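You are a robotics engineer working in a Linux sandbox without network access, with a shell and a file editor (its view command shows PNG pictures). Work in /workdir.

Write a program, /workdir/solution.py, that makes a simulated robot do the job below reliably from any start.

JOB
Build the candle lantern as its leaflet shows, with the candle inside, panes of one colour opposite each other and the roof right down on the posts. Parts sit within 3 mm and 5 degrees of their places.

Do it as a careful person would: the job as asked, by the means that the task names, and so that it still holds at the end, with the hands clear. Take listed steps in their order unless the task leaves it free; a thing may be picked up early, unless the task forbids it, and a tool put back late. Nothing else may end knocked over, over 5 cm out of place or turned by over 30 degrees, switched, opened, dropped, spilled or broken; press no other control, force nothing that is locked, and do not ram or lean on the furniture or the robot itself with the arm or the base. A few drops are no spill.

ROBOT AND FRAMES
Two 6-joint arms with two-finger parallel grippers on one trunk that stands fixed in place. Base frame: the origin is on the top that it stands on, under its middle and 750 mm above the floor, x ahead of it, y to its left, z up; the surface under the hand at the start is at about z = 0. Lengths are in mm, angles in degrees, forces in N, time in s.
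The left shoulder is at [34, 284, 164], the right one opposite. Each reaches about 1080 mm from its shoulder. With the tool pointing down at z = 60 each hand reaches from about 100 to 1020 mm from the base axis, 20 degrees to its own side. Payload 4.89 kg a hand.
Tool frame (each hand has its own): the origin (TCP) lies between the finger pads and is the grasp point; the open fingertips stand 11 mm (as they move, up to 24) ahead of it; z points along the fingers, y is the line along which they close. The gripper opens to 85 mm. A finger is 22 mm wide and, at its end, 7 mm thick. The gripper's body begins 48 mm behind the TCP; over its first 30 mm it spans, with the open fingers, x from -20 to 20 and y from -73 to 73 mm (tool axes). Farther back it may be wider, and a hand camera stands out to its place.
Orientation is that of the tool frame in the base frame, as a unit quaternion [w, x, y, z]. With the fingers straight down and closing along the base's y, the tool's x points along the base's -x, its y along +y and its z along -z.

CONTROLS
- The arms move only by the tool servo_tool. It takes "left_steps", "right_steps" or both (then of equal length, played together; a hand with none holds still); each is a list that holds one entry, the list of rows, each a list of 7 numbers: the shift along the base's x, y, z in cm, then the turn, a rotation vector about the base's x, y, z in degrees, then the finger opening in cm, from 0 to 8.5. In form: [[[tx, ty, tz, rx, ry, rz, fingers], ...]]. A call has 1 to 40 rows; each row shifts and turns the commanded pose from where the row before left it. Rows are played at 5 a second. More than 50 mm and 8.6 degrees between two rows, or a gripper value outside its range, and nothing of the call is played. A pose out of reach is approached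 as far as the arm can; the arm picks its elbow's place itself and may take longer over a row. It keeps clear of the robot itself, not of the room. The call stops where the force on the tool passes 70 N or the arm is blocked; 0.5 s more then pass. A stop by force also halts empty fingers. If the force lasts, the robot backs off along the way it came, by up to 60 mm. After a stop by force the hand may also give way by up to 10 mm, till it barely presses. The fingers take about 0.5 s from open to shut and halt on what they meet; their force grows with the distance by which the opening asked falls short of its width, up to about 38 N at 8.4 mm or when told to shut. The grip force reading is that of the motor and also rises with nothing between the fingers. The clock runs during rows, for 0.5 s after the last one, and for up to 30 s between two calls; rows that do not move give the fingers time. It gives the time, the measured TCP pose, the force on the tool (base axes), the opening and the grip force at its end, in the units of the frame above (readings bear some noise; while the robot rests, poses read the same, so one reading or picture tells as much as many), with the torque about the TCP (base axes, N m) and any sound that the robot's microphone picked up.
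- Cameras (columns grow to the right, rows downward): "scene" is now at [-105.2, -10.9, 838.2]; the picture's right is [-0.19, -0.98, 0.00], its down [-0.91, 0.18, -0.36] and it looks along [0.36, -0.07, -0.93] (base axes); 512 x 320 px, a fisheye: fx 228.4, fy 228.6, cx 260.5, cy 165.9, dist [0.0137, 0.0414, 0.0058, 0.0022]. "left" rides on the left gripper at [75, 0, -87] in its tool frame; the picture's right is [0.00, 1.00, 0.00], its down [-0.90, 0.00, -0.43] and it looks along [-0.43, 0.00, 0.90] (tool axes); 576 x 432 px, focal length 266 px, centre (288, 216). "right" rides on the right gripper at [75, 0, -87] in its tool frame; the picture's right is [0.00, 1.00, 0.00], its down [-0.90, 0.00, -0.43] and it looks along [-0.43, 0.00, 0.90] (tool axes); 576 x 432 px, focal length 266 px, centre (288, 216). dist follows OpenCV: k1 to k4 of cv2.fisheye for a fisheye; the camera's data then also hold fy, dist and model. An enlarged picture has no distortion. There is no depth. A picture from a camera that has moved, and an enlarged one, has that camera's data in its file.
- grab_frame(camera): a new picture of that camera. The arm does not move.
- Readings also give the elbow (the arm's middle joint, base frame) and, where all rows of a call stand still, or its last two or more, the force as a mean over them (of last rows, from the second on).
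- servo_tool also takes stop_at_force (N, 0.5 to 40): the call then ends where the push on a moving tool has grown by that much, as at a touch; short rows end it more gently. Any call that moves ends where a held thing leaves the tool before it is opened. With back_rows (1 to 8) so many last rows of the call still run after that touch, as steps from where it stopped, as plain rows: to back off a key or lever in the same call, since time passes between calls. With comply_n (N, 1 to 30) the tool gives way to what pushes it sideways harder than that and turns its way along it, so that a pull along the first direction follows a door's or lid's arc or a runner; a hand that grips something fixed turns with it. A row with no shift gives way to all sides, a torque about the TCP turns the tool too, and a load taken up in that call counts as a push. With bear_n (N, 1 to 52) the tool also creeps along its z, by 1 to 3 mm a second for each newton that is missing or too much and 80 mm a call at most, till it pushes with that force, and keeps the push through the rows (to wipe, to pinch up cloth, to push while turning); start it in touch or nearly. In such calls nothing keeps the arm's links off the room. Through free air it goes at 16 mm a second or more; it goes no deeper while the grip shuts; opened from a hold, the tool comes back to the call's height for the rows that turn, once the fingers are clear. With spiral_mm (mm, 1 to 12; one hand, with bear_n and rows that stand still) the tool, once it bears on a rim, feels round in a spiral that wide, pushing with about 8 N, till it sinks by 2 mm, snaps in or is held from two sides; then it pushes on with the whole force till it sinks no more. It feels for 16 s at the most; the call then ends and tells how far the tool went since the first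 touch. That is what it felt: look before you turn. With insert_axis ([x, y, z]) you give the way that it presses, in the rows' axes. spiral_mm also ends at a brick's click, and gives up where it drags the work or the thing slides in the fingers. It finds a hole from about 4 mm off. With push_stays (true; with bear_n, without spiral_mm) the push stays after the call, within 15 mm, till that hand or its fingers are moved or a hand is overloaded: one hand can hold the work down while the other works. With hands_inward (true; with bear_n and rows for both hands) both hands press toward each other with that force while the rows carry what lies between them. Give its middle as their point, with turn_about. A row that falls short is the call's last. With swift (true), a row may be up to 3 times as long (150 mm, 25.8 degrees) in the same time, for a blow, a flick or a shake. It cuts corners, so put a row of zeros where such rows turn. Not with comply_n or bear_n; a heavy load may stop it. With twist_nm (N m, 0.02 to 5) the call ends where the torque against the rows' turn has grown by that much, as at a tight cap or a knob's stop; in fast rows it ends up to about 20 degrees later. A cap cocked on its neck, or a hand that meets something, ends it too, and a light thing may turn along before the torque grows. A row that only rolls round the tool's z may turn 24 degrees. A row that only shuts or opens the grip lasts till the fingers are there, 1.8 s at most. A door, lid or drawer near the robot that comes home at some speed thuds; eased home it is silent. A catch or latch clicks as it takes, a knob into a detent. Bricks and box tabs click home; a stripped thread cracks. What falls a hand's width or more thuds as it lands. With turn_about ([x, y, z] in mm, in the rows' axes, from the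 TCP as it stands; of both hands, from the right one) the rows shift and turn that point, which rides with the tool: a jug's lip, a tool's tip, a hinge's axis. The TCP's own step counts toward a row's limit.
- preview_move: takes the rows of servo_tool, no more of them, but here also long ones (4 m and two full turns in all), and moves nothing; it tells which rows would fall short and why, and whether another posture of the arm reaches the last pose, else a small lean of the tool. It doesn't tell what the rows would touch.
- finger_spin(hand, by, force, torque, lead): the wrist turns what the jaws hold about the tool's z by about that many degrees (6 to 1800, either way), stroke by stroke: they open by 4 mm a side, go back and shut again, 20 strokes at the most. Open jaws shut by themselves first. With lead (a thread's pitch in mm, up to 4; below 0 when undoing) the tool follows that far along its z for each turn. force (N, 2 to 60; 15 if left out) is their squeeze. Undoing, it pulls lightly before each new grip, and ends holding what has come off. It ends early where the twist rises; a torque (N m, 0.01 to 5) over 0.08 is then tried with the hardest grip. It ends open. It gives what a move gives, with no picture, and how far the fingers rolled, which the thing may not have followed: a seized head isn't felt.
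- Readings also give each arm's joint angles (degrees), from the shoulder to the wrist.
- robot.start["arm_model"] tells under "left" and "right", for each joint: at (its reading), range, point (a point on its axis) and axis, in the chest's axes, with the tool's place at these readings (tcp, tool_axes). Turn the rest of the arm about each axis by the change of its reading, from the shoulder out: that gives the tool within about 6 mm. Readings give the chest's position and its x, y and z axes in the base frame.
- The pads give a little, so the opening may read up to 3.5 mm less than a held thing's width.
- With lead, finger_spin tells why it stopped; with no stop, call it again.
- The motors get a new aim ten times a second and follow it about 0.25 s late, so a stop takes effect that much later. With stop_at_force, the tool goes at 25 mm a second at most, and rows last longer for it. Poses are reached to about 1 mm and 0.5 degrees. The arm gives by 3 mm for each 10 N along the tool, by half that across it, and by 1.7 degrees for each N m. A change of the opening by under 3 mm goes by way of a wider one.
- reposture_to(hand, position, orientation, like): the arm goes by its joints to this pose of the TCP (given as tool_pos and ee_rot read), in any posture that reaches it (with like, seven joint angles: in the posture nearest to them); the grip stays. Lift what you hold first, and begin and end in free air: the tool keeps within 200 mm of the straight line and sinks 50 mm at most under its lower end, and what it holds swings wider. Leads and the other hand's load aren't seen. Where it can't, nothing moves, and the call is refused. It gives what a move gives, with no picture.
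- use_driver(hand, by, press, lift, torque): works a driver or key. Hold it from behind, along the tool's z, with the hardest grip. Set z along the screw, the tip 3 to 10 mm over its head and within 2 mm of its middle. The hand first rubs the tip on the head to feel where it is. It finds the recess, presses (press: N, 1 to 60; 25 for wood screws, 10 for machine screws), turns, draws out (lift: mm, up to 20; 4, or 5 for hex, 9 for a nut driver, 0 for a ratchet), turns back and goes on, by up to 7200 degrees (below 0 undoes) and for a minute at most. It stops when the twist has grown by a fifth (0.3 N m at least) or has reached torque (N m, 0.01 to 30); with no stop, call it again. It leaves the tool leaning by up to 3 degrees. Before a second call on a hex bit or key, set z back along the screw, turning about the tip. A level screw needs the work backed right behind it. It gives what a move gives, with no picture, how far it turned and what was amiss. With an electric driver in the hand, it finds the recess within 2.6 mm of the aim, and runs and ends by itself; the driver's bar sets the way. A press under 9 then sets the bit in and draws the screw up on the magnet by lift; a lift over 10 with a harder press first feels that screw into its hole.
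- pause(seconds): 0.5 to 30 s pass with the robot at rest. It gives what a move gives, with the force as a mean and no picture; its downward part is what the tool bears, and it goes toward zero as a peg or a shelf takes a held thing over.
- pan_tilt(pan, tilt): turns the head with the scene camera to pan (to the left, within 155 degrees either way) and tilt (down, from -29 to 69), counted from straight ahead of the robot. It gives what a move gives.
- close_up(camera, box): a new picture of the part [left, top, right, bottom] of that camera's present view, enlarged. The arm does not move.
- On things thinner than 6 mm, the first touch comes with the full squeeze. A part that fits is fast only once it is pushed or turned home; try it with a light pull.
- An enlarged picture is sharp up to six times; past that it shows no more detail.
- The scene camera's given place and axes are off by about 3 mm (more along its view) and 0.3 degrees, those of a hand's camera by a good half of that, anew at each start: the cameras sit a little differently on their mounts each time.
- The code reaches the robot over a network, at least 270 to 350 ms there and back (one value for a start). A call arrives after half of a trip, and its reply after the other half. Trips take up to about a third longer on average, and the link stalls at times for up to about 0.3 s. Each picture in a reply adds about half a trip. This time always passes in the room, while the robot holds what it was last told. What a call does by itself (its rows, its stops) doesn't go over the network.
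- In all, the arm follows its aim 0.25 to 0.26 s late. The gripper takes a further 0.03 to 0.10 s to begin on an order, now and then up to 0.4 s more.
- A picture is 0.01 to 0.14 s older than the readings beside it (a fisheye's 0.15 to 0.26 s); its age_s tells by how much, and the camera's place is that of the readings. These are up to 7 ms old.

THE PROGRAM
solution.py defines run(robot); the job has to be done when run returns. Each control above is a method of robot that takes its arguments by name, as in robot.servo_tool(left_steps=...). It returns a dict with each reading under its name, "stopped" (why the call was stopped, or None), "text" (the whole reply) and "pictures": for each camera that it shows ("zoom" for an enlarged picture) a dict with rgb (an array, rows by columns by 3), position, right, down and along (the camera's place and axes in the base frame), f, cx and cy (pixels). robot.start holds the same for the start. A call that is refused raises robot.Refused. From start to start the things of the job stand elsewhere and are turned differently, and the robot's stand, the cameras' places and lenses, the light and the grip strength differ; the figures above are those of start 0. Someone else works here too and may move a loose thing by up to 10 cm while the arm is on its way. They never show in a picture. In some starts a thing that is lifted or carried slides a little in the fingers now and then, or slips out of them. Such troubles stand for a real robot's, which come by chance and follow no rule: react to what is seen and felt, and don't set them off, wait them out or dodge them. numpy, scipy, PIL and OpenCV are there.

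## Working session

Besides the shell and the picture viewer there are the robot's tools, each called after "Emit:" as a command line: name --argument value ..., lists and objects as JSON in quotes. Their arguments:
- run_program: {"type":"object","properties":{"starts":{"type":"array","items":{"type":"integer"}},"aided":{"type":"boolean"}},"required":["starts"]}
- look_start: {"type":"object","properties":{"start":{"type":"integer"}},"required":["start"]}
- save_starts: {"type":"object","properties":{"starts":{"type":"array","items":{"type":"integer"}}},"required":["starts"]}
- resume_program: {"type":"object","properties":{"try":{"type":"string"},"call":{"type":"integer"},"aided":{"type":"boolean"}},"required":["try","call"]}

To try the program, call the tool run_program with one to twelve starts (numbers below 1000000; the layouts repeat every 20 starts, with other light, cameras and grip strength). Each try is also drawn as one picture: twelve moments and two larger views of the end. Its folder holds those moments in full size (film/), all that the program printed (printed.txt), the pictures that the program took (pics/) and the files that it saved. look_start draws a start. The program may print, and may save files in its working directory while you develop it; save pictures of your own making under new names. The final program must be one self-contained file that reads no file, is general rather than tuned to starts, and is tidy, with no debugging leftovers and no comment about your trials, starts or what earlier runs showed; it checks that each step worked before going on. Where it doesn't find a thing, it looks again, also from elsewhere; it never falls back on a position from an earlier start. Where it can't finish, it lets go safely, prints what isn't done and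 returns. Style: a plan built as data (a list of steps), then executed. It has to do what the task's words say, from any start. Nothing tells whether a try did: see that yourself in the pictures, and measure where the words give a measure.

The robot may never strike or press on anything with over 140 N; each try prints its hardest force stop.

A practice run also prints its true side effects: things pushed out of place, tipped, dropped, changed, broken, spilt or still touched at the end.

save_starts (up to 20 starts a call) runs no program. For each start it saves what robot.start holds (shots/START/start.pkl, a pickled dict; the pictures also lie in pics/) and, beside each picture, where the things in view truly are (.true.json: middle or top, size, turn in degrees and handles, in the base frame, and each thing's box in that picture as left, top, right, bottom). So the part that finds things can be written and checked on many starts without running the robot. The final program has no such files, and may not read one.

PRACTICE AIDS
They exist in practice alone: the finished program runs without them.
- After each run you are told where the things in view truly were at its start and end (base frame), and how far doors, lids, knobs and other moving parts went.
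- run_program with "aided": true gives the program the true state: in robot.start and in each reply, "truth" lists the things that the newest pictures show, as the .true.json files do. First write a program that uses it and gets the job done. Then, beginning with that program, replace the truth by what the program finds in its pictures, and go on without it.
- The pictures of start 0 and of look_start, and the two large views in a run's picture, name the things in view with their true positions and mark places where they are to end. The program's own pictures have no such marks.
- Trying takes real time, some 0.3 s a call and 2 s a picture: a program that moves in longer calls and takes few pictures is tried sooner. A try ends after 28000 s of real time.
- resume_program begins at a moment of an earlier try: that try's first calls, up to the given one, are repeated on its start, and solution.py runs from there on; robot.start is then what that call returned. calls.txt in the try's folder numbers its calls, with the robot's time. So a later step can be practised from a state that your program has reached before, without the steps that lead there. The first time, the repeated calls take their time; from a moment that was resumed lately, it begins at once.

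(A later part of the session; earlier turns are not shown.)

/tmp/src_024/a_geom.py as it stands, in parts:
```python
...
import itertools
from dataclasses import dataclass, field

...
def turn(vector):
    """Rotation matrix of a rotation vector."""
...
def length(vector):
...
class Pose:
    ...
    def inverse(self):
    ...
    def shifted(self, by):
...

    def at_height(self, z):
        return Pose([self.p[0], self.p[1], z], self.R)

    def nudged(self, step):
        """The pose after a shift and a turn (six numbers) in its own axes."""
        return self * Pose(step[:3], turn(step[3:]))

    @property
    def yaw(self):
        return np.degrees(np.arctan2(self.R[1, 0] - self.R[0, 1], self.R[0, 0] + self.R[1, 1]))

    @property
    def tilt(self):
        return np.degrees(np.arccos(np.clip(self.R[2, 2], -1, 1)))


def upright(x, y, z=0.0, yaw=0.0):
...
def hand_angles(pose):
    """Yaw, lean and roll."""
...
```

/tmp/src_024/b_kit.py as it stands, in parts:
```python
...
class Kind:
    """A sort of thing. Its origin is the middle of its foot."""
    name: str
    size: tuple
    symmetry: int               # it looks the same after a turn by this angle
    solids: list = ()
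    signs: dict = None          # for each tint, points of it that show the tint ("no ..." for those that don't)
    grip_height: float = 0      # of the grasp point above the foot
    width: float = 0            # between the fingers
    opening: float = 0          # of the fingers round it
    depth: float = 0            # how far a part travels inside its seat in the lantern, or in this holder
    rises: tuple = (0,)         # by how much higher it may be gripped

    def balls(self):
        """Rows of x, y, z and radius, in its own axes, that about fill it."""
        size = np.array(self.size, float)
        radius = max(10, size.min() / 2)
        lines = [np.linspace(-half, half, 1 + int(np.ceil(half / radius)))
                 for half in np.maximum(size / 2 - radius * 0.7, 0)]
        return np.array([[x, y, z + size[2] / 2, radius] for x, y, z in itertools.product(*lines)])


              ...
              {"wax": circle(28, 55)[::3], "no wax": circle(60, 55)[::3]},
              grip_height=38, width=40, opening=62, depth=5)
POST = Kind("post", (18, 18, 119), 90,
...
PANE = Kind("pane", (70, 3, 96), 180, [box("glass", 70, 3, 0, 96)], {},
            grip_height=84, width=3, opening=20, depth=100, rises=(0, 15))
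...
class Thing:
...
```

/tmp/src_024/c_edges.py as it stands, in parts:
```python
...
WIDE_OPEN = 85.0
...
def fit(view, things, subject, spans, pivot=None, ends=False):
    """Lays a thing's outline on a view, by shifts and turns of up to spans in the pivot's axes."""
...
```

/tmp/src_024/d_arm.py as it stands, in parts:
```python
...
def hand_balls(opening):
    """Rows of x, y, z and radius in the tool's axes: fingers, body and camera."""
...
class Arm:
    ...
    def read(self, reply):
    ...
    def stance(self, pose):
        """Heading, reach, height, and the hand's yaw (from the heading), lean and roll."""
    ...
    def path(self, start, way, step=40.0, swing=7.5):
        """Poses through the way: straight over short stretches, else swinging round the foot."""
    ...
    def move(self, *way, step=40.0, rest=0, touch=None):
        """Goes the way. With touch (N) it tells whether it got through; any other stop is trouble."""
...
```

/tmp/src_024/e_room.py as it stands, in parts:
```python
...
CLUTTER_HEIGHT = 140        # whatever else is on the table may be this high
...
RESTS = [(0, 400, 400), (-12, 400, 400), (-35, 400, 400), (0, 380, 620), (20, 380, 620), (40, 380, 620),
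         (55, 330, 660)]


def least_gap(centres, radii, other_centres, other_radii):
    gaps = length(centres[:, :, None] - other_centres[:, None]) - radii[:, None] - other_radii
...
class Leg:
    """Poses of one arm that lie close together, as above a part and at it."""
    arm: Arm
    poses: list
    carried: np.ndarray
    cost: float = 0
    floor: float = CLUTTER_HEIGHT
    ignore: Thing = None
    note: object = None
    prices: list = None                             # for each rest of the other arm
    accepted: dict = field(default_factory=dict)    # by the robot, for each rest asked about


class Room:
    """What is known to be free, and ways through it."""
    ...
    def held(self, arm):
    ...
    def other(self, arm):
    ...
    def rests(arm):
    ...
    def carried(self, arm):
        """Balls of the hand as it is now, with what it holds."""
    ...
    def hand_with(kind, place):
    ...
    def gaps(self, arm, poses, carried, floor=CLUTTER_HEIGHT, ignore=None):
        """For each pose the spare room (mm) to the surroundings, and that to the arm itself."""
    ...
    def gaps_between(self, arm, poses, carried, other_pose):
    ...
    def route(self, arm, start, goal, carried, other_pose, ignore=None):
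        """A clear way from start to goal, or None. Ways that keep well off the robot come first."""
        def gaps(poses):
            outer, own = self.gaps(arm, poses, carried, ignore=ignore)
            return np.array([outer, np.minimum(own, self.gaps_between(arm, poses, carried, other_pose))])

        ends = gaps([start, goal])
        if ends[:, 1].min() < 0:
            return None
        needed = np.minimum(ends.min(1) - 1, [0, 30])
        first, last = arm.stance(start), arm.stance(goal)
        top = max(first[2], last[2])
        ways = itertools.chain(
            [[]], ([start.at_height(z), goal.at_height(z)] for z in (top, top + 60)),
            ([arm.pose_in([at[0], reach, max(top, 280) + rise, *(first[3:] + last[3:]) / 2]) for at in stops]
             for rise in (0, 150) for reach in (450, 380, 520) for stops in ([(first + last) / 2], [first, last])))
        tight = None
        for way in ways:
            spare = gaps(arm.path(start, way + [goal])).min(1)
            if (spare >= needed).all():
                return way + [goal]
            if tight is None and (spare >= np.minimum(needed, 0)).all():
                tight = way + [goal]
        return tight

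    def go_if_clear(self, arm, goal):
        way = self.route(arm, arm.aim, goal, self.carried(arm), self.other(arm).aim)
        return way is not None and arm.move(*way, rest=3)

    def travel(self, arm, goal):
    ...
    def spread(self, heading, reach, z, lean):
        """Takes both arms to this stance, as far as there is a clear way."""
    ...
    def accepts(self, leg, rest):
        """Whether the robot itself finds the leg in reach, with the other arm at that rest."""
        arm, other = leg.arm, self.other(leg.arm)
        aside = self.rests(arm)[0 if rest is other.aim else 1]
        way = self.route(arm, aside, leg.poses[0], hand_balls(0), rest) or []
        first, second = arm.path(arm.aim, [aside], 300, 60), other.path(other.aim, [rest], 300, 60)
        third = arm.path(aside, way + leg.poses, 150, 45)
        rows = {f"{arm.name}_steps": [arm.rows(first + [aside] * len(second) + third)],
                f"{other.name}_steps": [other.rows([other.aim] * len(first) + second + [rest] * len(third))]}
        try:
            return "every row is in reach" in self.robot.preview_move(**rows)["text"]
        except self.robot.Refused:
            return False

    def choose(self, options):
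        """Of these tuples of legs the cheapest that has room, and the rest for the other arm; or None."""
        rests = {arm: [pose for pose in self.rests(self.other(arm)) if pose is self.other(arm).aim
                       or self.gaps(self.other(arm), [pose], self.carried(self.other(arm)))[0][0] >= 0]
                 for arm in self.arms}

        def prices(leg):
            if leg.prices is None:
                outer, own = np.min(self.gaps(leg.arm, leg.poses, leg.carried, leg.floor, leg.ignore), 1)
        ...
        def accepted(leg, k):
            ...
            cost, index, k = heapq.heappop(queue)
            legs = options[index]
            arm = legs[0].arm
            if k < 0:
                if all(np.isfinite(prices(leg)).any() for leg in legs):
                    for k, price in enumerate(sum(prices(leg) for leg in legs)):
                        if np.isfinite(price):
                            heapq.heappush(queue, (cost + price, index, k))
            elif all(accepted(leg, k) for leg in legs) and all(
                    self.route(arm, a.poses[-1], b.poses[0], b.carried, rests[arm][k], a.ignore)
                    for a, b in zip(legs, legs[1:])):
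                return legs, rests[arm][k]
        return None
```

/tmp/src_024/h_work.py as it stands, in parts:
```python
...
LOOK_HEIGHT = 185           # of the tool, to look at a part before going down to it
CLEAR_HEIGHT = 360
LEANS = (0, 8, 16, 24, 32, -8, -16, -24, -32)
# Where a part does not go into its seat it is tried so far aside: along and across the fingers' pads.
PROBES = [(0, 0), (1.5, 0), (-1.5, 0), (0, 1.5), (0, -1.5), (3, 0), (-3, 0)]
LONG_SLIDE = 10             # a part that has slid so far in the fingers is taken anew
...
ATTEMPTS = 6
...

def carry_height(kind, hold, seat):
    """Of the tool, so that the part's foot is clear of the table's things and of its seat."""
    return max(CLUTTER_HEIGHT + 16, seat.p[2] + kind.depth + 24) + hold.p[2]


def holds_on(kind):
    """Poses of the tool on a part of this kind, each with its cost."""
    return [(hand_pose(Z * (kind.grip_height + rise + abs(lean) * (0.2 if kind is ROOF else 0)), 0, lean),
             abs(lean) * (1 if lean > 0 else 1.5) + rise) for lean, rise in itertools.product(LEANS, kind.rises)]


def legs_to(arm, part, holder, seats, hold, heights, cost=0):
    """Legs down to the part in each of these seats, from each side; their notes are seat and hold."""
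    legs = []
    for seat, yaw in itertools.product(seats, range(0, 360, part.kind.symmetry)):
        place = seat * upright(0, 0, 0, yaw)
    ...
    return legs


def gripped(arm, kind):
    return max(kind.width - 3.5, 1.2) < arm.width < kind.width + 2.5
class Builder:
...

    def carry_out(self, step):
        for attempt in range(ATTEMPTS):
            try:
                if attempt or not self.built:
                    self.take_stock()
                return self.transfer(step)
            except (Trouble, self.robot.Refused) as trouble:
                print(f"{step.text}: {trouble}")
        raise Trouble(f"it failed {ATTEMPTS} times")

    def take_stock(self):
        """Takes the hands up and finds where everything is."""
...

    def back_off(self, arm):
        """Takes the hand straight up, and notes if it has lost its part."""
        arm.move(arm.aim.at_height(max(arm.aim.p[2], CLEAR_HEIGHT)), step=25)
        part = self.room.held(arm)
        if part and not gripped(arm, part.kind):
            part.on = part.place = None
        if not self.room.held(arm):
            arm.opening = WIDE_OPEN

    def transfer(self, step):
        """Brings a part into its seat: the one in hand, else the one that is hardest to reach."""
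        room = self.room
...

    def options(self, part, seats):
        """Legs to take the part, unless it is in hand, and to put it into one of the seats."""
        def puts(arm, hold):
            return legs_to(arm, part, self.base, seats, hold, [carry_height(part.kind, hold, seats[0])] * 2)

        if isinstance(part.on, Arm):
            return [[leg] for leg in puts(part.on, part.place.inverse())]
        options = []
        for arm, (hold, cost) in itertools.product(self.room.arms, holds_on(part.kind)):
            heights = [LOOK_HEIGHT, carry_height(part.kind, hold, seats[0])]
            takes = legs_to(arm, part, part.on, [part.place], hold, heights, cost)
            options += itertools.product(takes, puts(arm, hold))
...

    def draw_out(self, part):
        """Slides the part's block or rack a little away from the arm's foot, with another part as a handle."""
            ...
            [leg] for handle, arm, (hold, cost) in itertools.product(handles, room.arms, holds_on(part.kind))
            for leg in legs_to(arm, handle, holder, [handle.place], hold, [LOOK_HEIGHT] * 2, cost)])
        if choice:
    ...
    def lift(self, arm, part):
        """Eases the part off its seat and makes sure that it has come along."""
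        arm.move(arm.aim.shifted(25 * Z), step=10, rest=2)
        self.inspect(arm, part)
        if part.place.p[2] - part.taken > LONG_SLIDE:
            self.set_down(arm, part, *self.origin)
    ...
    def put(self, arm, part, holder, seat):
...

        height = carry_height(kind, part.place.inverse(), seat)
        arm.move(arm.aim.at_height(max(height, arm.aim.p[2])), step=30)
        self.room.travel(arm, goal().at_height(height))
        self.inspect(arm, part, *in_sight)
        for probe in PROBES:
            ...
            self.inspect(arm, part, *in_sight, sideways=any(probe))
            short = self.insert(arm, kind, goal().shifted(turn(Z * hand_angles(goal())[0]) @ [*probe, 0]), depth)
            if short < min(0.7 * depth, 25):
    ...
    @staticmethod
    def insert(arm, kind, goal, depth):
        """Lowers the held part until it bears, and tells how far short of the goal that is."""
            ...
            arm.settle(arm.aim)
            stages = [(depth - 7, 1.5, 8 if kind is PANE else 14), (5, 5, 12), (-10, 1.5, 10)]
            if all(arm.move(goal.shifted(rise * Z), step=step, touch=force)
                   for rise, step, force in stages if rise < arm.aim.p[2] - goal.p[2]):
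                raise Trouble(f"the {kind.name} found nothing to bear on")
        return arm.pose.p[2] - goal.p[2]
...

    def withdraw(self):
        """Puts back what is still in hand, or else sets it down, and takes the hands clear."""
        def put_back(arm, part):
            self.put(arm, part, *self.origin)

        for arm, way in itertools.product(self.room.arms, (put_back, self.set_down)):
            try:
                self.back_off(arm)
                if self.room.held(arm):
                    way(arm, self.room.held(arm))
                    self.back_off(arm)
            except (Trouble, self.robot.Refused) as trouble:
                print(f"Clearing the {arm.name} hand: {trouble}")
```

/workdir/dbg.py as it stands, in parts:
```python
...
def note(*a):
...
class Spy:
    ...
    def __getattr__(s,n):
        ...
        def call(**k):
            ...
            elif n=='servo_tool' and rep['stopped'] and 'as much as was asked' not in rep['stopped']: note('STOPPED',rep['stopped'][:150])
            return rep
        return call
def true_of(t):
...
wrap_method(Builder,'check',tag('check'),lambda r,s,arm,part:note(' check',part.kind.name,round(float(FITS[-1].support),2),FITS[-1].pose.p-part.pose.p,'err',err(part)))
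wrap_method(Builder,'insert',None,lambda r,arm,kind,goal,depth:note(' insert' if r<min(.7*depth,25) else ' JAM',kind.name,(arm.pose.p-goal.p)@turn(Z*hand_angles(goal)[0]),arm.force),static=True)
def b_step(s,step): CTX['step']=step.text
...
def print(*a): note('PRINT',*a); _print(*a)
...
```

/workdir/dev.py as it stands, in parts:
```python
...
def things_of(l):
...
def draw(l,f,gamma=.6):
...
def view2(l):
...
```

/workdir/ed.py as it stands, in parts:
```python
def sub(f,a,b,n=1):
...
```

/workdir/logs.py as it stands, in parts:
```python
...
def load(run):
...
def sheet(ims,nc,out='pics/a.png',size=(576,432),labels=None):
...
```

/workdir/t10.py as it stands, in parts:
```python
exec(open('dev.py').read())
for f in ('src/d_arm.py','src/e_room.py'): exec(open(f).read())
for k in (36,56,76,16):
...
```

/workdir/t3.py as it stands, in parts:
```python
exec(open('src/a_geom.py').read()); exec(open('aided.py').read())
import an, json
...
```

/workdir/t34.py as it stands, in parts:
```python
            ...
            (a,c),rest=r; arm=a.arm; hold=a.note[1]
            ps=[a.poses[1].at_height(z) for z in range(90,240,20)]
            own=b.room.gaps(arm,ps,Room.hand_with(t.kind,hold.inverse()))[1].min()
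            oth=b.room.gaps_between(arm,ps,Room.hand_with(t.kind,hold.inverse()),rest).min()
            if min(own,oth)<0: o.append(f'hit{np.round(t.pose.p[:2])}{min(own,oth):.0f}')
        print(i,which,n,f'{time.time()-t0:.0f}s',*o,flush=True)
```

```bash
cd /workdir; cat > /tmp/e.py <<'EOF'
from ed import sub
e='src/e_room.py'
sub(e,'''         (55, 330, 660)]
''','''         (55, 330, 660)]
# Where the robot itself is in the way of a straight lift, the lift leans to one of these sides.
SLANTS = [turn(Z * angle) @ X * 60 for angle in range(0, 360, 45)]
''')
sub(e,'''    note: object = None
''','''    note: object = None
    lift: tuple = None                              # its start, its height and the balls of the loaded hand
''')
sub(e,'''             for rise in (0, 150) for reach in (450, 380, 520) for stops in ([(first + last) / 2], [first, last])))
''','''             for rise in (0, 150) for reach in (450, 380, 520) for stops in ([(first + last) / 2], [first, last])),
            ([rest] for rest in self.rests(arm)[1:4]))
''')
sub(e,'''    def go_if_clear(''','''    def way_up(self, arm, start, height, carried, other_pose, ignore=None):
        """The upper end of a clear straight way between the start and that height, or None."""
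        def spare(slant):
            poses = arm.path(start, [start.at_height(height).shifted(slant)], 20)
            outer, own = np.min(self.gaps(arm, poses, carried, 0, ignore), 1)
            return min(own, self.gaps_between(arm, poses, carried, other_pose).min(), outer if slant.any() else own)

        slant = 0 * X if spare(0 * X) >= 0 else max(SLANTS, key=spare)
        return start.at_height(height).shifted(slant) if spare(slant) >= 0 else None

    def above(self, arm, pose, height):
        """Where the hand, as it is now, leaves this pose for or comes down to it from."""
        return self.way_up(arm, pose, height, self.carried(arm), self.other(arm).aim) or pose.at_height(height)

    def go_if_clear(''')
sub(e,'''        way = self.route(arm, aside, leg.poses[0], hand_balls(0), rest) or []
''','''        way = self.route(arm, aside, leg.poses[0], hand_balls(0), rest)
        if way is None:
            return False
''')
sub(e,'''    def choose(self, options):''','''    def joins(self, legs, rest):
        """Whether the loaded hand has a clear way up from each leg and over to the next."""
        legs = [leg for leg in legs if leg.lift]
        tops = [self.way_up(leg.arm, *leg.lift, rest, leg.ignore) for leg in legs]
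        return all(tops) and all(self.route(leg.arm, start, goal, leg.lift[-1], rest, leg.ignore)
                                 for leg, start, goal in zip(legs, tops, tops[1:]))

    def choose(self, options):''')
sub(e,'''            elif all(accepted(leg, k) for leg in legs) and all(
                    self.route(arm, a.poses[-1], b.poses[0], b.carried, rests[arm][k], a.ignore)
                    for a, b in zip(legs, legs[1:])):
''','''            elif all(accepted(leg, k) for leg in legs) and self.joins(legs, rests[arm][k]):
''')
h='src/h_work.py'
sub(h,'''CLEAR_HEIGHT = 360
LEANS = (0, 8, 16, 24, 32, -8, -16, -24, -32)
''','''FIRST_LIFT = 25             # after which a part is looked at in the fingers
''')
sub(h,'''def carry_height(kind, hold, seat):
    """Of the tool, so that the part's foot is clear of the table's things and of its seat."""
    return max(CLUTTER_HEIGHT + 16, seat.p[2] + kind.depth + 24) + hold.p[2]
''','''def carry_height(hold):
    """Of the tool, so that the part's foot is clear of the posts and of all else on the table."""
    return CLUTTER_HEIGHT + 16 + hold.p[2]
''')
sub(h,'''             abs(lean) * (1 if lean > 0 else 1.5) + rise) for lean, rise in itertools.product(LEANS, kind.rises)]''',
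'''             abs(lean) * (1 if lean > 0 else 1.5) + rise)
            for lean, rise in itertools.product(range(-32, kind.most_lean + 1, 8), kind.rises)]''')
s=open(h).read()
a=s.index('def legs_to'); b=s.index('def gripped')
s=s[:a]+'''def legs_to(arm, part, holder, seats, hold, cost=0):
    """Legs down to the part in each of these seats, from each side; their notes are seat and hold."""
    legs, height = [], carry_height(hold)
    hand, loaded = hand_balls(part.kind.opening), Room.hand_with(part.kind, hold.inverse())
    for seat, yaw in itertools.product(seats, range(0, 360, part.kind.symmetry)):
        place = seat * upright(0, 0, 0, yaw)
        pose = Thing(part.kind, place, holder).pose * hold
        _, reach, _, twist, _, _ = arm.stance(pose)
        if abs(hand_angles(pose)[0]) < 125:
            poses = [pose.at_height(height), pose.at_height(LOOK_HEIGHT), pose.shifted(40 * Z), pose.shifted(-2 * Z)]
            strain = 0.05 * abs(hand_angles(pose)[0]) + 0.03 * abs(twist) + 0.05 * abs(reach - 420)
            legs.append(Leg(arm, poses, hand, cost + strain, 2, part, (place, hold),
                            (pose.shifted(FIRST_LIFT * Z), height, loaded)))
    return legs


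'''+s[b:]
a=s.index('    def back_off'); b=s.index('    def transfer')
s=s[:a]+'''    def back_off(self, arm):
        """Takes the hand up, clear of the table's things, and notes if it has lost its part."""
        part = self.room.held(arm)
        height = carry_height(part.place.inverse()) if part else LOOK_HEIGHT
        arm.move(self.room.above(arm, arm.aim, max(height, arm.aim.p[2])), step=25)
        if part and not gripped(arm, part.kind):
            part.on = part.place = None
        if not self.room.held(arm):
            arm.opening = WIDE_OPEN

'''+s[b:]
a=s.index('    def options'); b=s.index('    def draw_out')
s=s[:a]+'''    def options(self, part, seats):
        """Legs to take the part, unless it is in hand, and to put it into one of the seats."""
        if isinstance(part.on, Arm):
            return [[leg] for leg in legs_to(part.on, part, self.base, seats, part.place.inverse())]
        options = []
        for arm, (hold, cost) in itertools.product(self.room.arms, holds_on(part.kind)):
            options += itertools.product(legs_to(arm, part, part.on, [part.place], hold, cost),
                                         legs_to(arm, part, self.base, seats, hold))
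        return options

'''+s[b:]
open(h,'w').write(s)
sub(h,"hold, [LOOK_HEIGHT] * 2, cost)","hold, cost)")
sub(h,"arm.aim.shifted(25 * Z), step=10","arm.aim.shifted(FIRST_LIFT * Z), step=10")
sub(h,'''        height = carry_height(kind, part.place.inverse(), seat)
        arm.move(arm.aim.at_height(max(height, arm.aim.p[2])), step=30)
        self.room.travel(arm, goal().at_height(height))
''','''        height = carry_height(part.place.inverse())
        arm.move(self.room.above(arm, arm.aim, max(height, arm.aim.p[2])), step=30)
        self.room.travel(arm, self.room.above(arm, goal().shifted(FIRST_LIFT * Z), height))
''')
k='src/b_kit.py'
sub(k,'''    rises: tuple = (0,)         # by how much higher it may be gripped
''','''    rises: tuple = (0,)         # by how much higher it may be gripped
    most_lean: int = 32         # of the hand that grips it
''')
sub(k,"grip_height=38, width=40, opening=62, depth=5)","grip_height=38, width=40, opening=62, depth=5, most_lean=48)")
sub('t34.py','''            ps=[a.poses[1].at_height(z) for z in range(90,240,20)]
            own=b.room.gaps(arm,ps,Room.hand_with(t.kind,hold.inverse()))[1].min()
            oth=b.room.gaps_between(arm,ps,Room.hand_with(t.kind,hold.inverse()),rest).min()
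            if min(own,oth)<0: o.append(f'hit{np.round(t.pose.p[:2])}{min(own,oth):.0f}')''','''            top=b.room.way_up(arm,*a.lift,rest,t); sl=(top.p-a.poses[0].p)[:2]
            if length(sl)>1 or abs(hand_angles(hold)[1])>31: o.append(f'{np.round(t.pose.p[:2])}{arm.name[0]}{hand_angles(hold)[1]:.0f}{np.round(sl) if length(sl)>1 else ""}')''')
EOF
PYTHONPATH=. python3 /tmp/e.py && ./mk.sh && (python3 t34.py 1 3 10 > /tmp/a0 2>&1 & python3 t34.py 16 17 11 8 12 > /tmp/a1 2>&1; wait); cat /tmp/a0 /tmp/a1
```

```text
 1325  8096 66916 final.py
1 c 17 37s [  28. -270.]r48 [  59. -258.]r40 [  81. -232.]r32 [ -15. -296.]r48 NONE[  36. -302.] [ 113. -242.]r32
1 r 11 3s
3 c 20 23s [  -8. -138.]l32
3 r 9 5s
10 c 15 10s [ 15. -74.]l32 [-17. -82.]l32
10 r 9 4s
16 c 17 16s [ 196. -332.]r32 [ 146. -333.]r32 [ 186. -364.]r40
16 r 15 7s [  28. -242.]r32 [  40. -273.]r32[ 0. 60.]
17 c 18 13s [ 167. -299.]r32 [ 187. -345.]r40
17 r 19 6s
11 c 16 28s
11 r 16 7s
8 c 22 16s
8 r 15 5s
12 c 21 14s
12 r 15 9s
```

```bash
cd /workdir; grep -n "used 28.8" runs/024_start124/notes.txt | cut -c1-150;  grep -n "fit \[0. 2.\]\|fit \[0.  0.7\]" runs/024_start142/notes.txt | cut -c1-150; grep "3.3\] tilt\|3.4\] tilt" runs/024_start126/notes.txt | cut -c1-150; cat > t36.py <<'EOF'
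exec(open('dev.py').read())
import sys
ims=[];lab=[]
for a in sys.argv[1:]:
    r,i=a.split(':'); L=load(glob.glob(f'runs/{r}')[0]); l=L[int(i)]
    T=things_of(l); part=[t for t in T if t.held][0]; v=view2(l); kept=part.place; F=[]
    for s in range(0,37,6):
        part.place=kept.shifted(v.tool.R[:,2]*s); F.append(fit(v,T,part,[0,0,3.5,0,0,0],v.tool,ends=True))
    print(a,part.colour,[(round(float(((f.pose.p-kept.p)@v.tool.R)[2]),1),round(float(f.support),2),round(float(f.contrast),2)) for f in F])
    ims+=[draw(l,F[0]),draw(l,max(F,key=lambda f:f.contrast))]
sheet(ims,2)
EOF
```

```text
105:[71 t=596]  slide pane lean 0 true [-0.2  0.1  0.2] tilt 0 fit [-0.  28.8] 1.0 used 28.8 w 2.8
107:[72 t=602]  slide pane lean 0 true [ -0.5  -0.2 -29.2] tilt 0 fit [  0.  -32.9] 1.0 used 28.8 w 2.8
69:[50 t=413]  slide pane lean 0 true [-0.1  0.   5.8] tilt 0 fit [0. 2.] 0.5 used 2.0 w 2.9
71:[51 t=420]  slide pane lean 0 true [-0.4 -0.1  4.2] tilt 0 fit [0.  0.7] 0.5 used 0.7 w 2.9
[29 t=213]  slide post lean 0 true [-0.6  0.1  3.4] tilt 1 fit [-0.  -1.2] 0.5 used 0.0 w 17.9
[30 t=224]  slide post lean 0 true [-1.4 -0.4  3.3] tilt 0 fit [0.  2.6] 0.8 used 2.6 w 17.9
```

```bash
cd /workdir; python3 t36.py 024_start124:71 024_start142:50 024_start126:29
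```

```text
024_start124:71 blue [(-0.9, 0.5, 0.5), (6.1, 0.42, 0.14), (14.2, 0.33, 0.1), (18.7, 0.17, 0.1), (28.8, 1.0, 0.76), (28.9, 1.0, 0.76), (40.1, 1.0, 0.7)]
024_start142:50 amber [(2.0, 0.5, 0.49), (6.1, 0.5, 0.42), (15.1, 0.33, 0.31), (15.2, 0.33, 0.32), (24.8, 0.0, 0.02), (30.0, 0.0, 0.01), (37.4, 0.67, 0.4)]
024_start126:29  [(-1.2, 0.5, 0.46), (2.6, 0.69, 0.65), (12.2, 0.2, 0.1), (16.5, 0.06, 0.07), (24.8, 0.0, 0.04), (30.1, 0.0, 0.04), (35.8, 0.0, 0.02)]
```

View /workdir/pics/a.png

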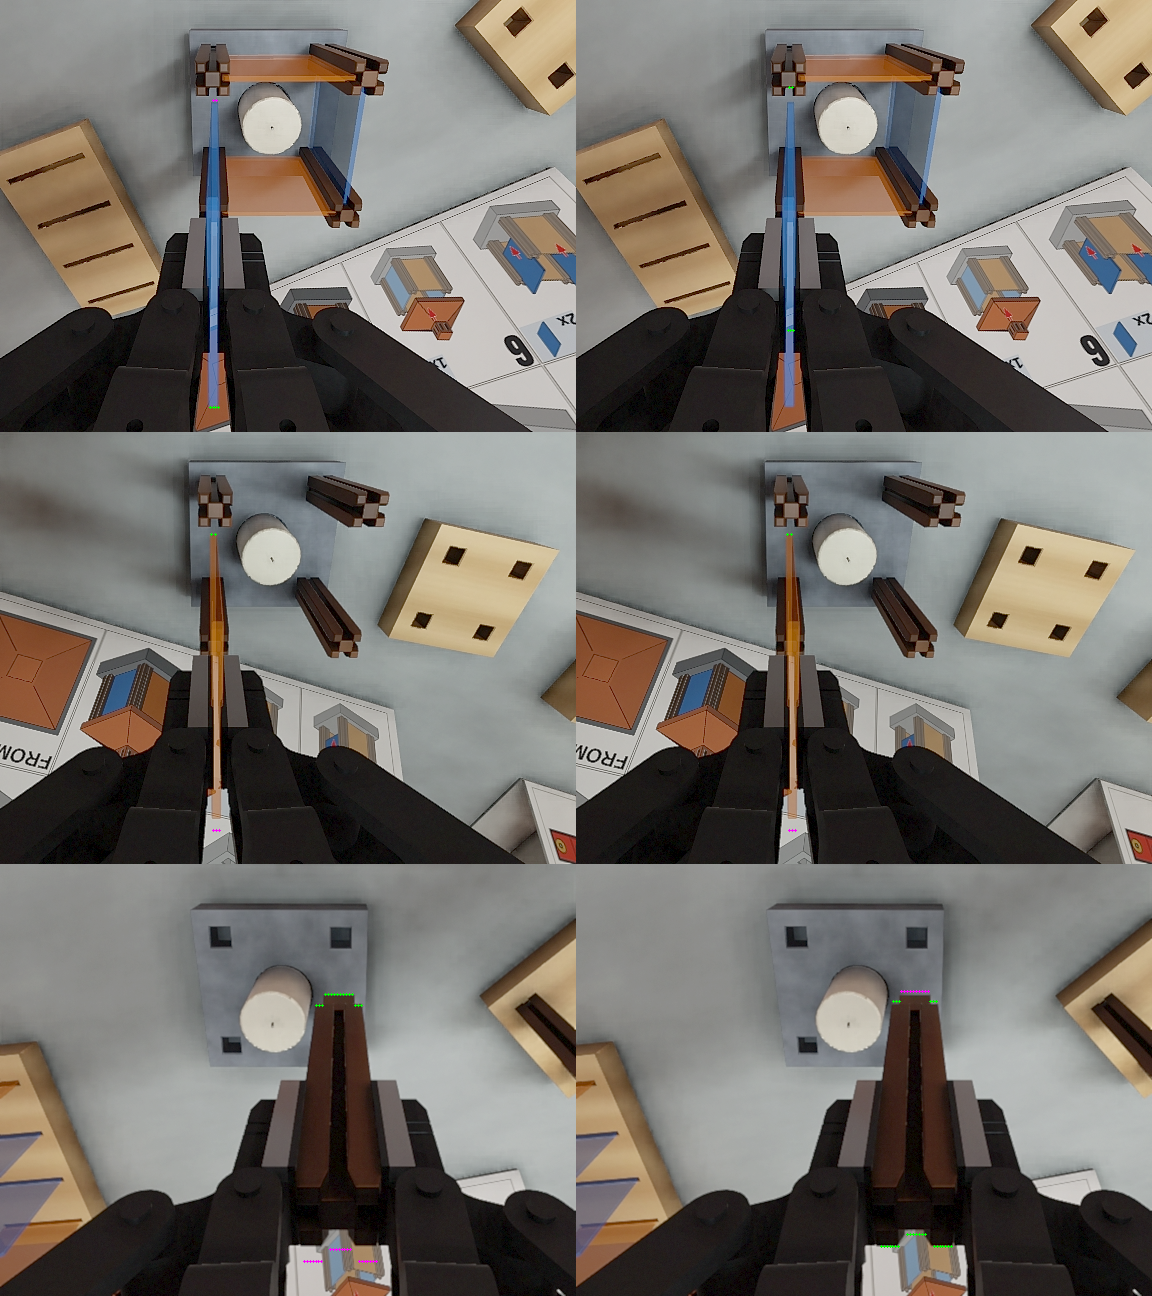

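```bash
cd /workdir; cat > /tmp/e.py <<'EOF'
from ed import sub
h='src/h_work.py'
sub(h,"if part.place.p[2] - part.taken > LONG_SLIDE:","if part.slide > LONG_SLIDE:")
sub(h,"self.insert(arm, kind, goal()","self.insert(arm, part, goal()")
sub(h,"def insert(arm, kind, goal, depth):","def insert(arm, part, goal, depth):")
sub(h,"8 if kind is PANE else 14), (5, 5, 12), (-10, 1.5, 10)]","8 if part.kind is PANE else 14), (5, 5, 12), (-10 - part.slide, 1.5, 10)]")
sub(h,'f"the {kind.name} found nothing to bear on"','f"the {part.kind.name} found nothing to bear on"')
s=open(h).read()
a=s.index('    def withdraw')
s=s[:a]+'''    def withdraw(self):
        """Puts back what is still in hand, or else sets it down, and takes the hands clear."""
        def put_back(arm, part):
            self.put(arm, part, *self.origin)

        for arm, way in itertools.product(self.room.arms, (put_back, self.set_down)):
            with self.reported(f"Clearing the {arm.name} hand"):
                self.back_off(arm)
                if self.room.held(arm):
                    way(arm, self.room.held(arm))
        with self.reported("Parking the arms"):
            self.room.spread(*RESTS[0], 0)

'''
s=s.replace('''    def carry_out(self, step):
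        for attempt in range(ATTEMPTS):
            try:
                if attempt or not self.built:
                    self.take_stock()
                return self.transfer(step)
            except (Trouble, self.robot.Refused) as trouble:
                print(f"{step.text}: {trouble}")
''','''    @contextmanager
    def reported(self, what):
        """Trouble ends the block and is printed."""
        try:
            yield
        except (Trouble, self.robot.Refused) as trouble:
            print(f"{what}: {trouble}")

    def carry_out(self, step):
        for attempt in range(ATTEMPTS):
            with self.reported(step.text):
                if attempt or not self.built:
                    self.take_stock()
                return self.transfer(step)
''')
open(h,'w').write(s)
sub('src/a_geom.py','from dataclasses','from contextlib import contextmanager\nfrom dataclasses')
sub('src/b_kit.py','''    @property
    def middle(self):''','''    @property
    def slide(self):
        return self.place.p[2] - self.taken

    @property
    def middle(self):''')
d='dbg.py'
sub(d,"lambda r,arm,kind,goal,depth:note(' insert' if r<min(.7*depth,25) else ' JAM',kind.name,","lambda r,arm,part,goal,depth:note(' insert' if r<min(.7*depth,25) else ' JAM',part.kind.name,")
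sub(d,"            return rep\n","            elif n=='preview_move' and 'every row is in reach' not in rep['text']: note('REFUSED',len(k['left_steps'][0]),rep['text'][:260].replace('\\n',' '))\n            return rep\n")
EOF
PYTHONPATH=. python3 /tmp/e.py && ./mk.sh && (python3 t4.py 0 1 2 3 4 5 6 7 8 9 > /tmp/a0 2>&1 & python3 t4.py 10 11 12 13 14 15 16 17 18 19 > /tmp/a1 2>&1; wait); cat /tmp/a0 /tmp/a1
```

```text
 1336  8120 67161 final.py
0 ca:l-0/0 po:l-0/0 po:l-0/0 po:l-0/0 po:r-0/-0 pa:l-0/40 pa:r-0/-0 pa:r8/-0 pa:r-0/-0 ro:r-0/-0 front 618 4.4s
1 ca:r32/-0 po:l-0/0 po:l-0/0 po:l-0/0 po:l-0/0 pa:l-24/20 pa:r-0/-0 pa:l-8/0 pa:r-0/-0 ro:l-0/0 front 569 7.0s
2 ca:r-0/-0 po:l-0/0 po:l-0/0 po:r-0/-0 po:r-0/-0 pa:r-0/-0 pa:r-0/-0 pa:r-0/-0 pa:r-0/-0 ro:r-0/-0 front 609 2.9s
3 ca:l-0/40 po:l-0/40 po:l-0/40 po:l-0/40 po:l-0/40 pa:l-0/40 pa:r-0/-0 pa:l-0/0 pa:l-0/0 ro:l-0/0 front 586 4.8s
4 ca:r-0/-0 po:l-0/0 po:l-0/0 po:l-0/0 po:r-0/-0 pa:r-0/-0 pa:r-0/-0 pa:r-0/-0 pa:r-0/-0 ro:r-0/-0 front 647 3.7s
5 ca:l-0/0 po:l-0/0 po:l-0/0 po:l-0/0 po:l-0/0 pa:r-0/-0 pa:r-0/-0 pa:r-0/-0 pa:r-0/-0 ro:r-0/-0 front 580 3.7s
6 ca:l-0/0 po:l-0/0 po:l-0/0 po:l-0/0 po:l-0/0 pa:r-0/-0 pa:r-0/-0 pa:r-0/-0 pa:r-0/-0 ro:l-0/0 front 650 3.2s
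7 ca:l-0/0 po:l-0/0 po:l-0/0 po:l-0/0 po:l-0/0 pa:r-0/-0 pa:r-0/-0 pa:r-0/-0 pa:r-0/-0 ro:l-0/0 front 584 3.5s
8 ca:l-0/0 po:l-0/0 po:l-0/0 po:l-0/0 po:l-0/0 pa:l-0/20 pa:r-0/-0 pa:l-0/0 pa:r-0/-0 ro:r-0/-0 front 631 4.7s
9 ca:r-0/-0 po:l-0/0 po:l-0/0 po:l-0/0 po:l-0/0 pa:r-0/-0 pa:r-0/-0 pa:r-0/-0 pa:r-0/-0 ro:l-0/0 front 624 3.3s
10 ca:l8/0 po:l-0/0 po:l-0/0 po:r-0/-0 po:l-0/0 pa:l-0/20 pa:l-0/20 pa:r-0/-0 pa:r-0/-0 ro:l-0/0 front 574 4.3s
11 ca:l-0/40 po:l-0/40 po:l-0/40 po:l-0/40 po:l-0/40 pa:r-0/-0 pa:r-0/-0 pa:r-0/-0 pa:l-0/-12 ro:l-0/-12 front 601 5.4s
12 ca:l-0/0 po:l-0/0 po:l-0/0 po:l-0/0 po:l-0/0 pa:r-0/-0 pa:r-0/-0 pa:r-0/-0 pa:r-0/-0 ro:l-0/0 front 651 2.8s
13 ca:r-0/-0 po:l-0/0 po:l-0/0 po:l-0/0 po:l-0/0 pa:l-0/0 pa:r-0/-0 pa:r-0/-0 pa:r-0/-0 ro:r-0/-0 front 667 2.7s
14 ca:r-0/-0 po:l-0/0 po:l-0/0 po:l-0/0 po:l-0/0 pa:l-0/0 pa:r-0/-0 pa:r-0/-0 pa:r-0/-0 ro:r-0/-0 front 656 3.1s
15 ca:r-0/-0 po:l-0/0 po:l-0/0 po:l-0/0 po:l-0/0 pa:r-0/-0 pa:r-0/-0 pa:r-0/-0 pa:r-0/-0 ro:r-0/-0 front 589 2.8s
16 ca:r8/-0 po:r-0/-0 po:r-0/-0 po:r-0/-0 po:r-0/-0 pa:r8/-0 pa:r-0/-0 pa:r-0/-0 pa:r-0/-0 ro:r24/-0 front 610 4.1s
17 ca:r8/-0 po:r-0/-0 po:r-0/-0 po:r-0/-0 po:r-0/-0 pa:r24/-0 pa:r-0/-0 pa:r-0/-0 pa:r-0/-0 ro:r-0/-0 front 612 3.8s
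18 ca:r-0/-0 po:l-0/0 po:l-0/0 po:l-0/0 po:l-0/0 pa:l-0/0 pa:r-0/-0 pa:r-0/-0 pa:r-0/-0 ro:r-0/-0 front 576 3.4s
19 ca:r-0/-0 po:l-0/0 po:l-0/0 po:l-0/0 po:l-0/0 pa:r-0/-0 pa:r-0/-0 pa:r-0/-0 pa:r-0/-0 ro:l-0/0 front 686 3.0s
```

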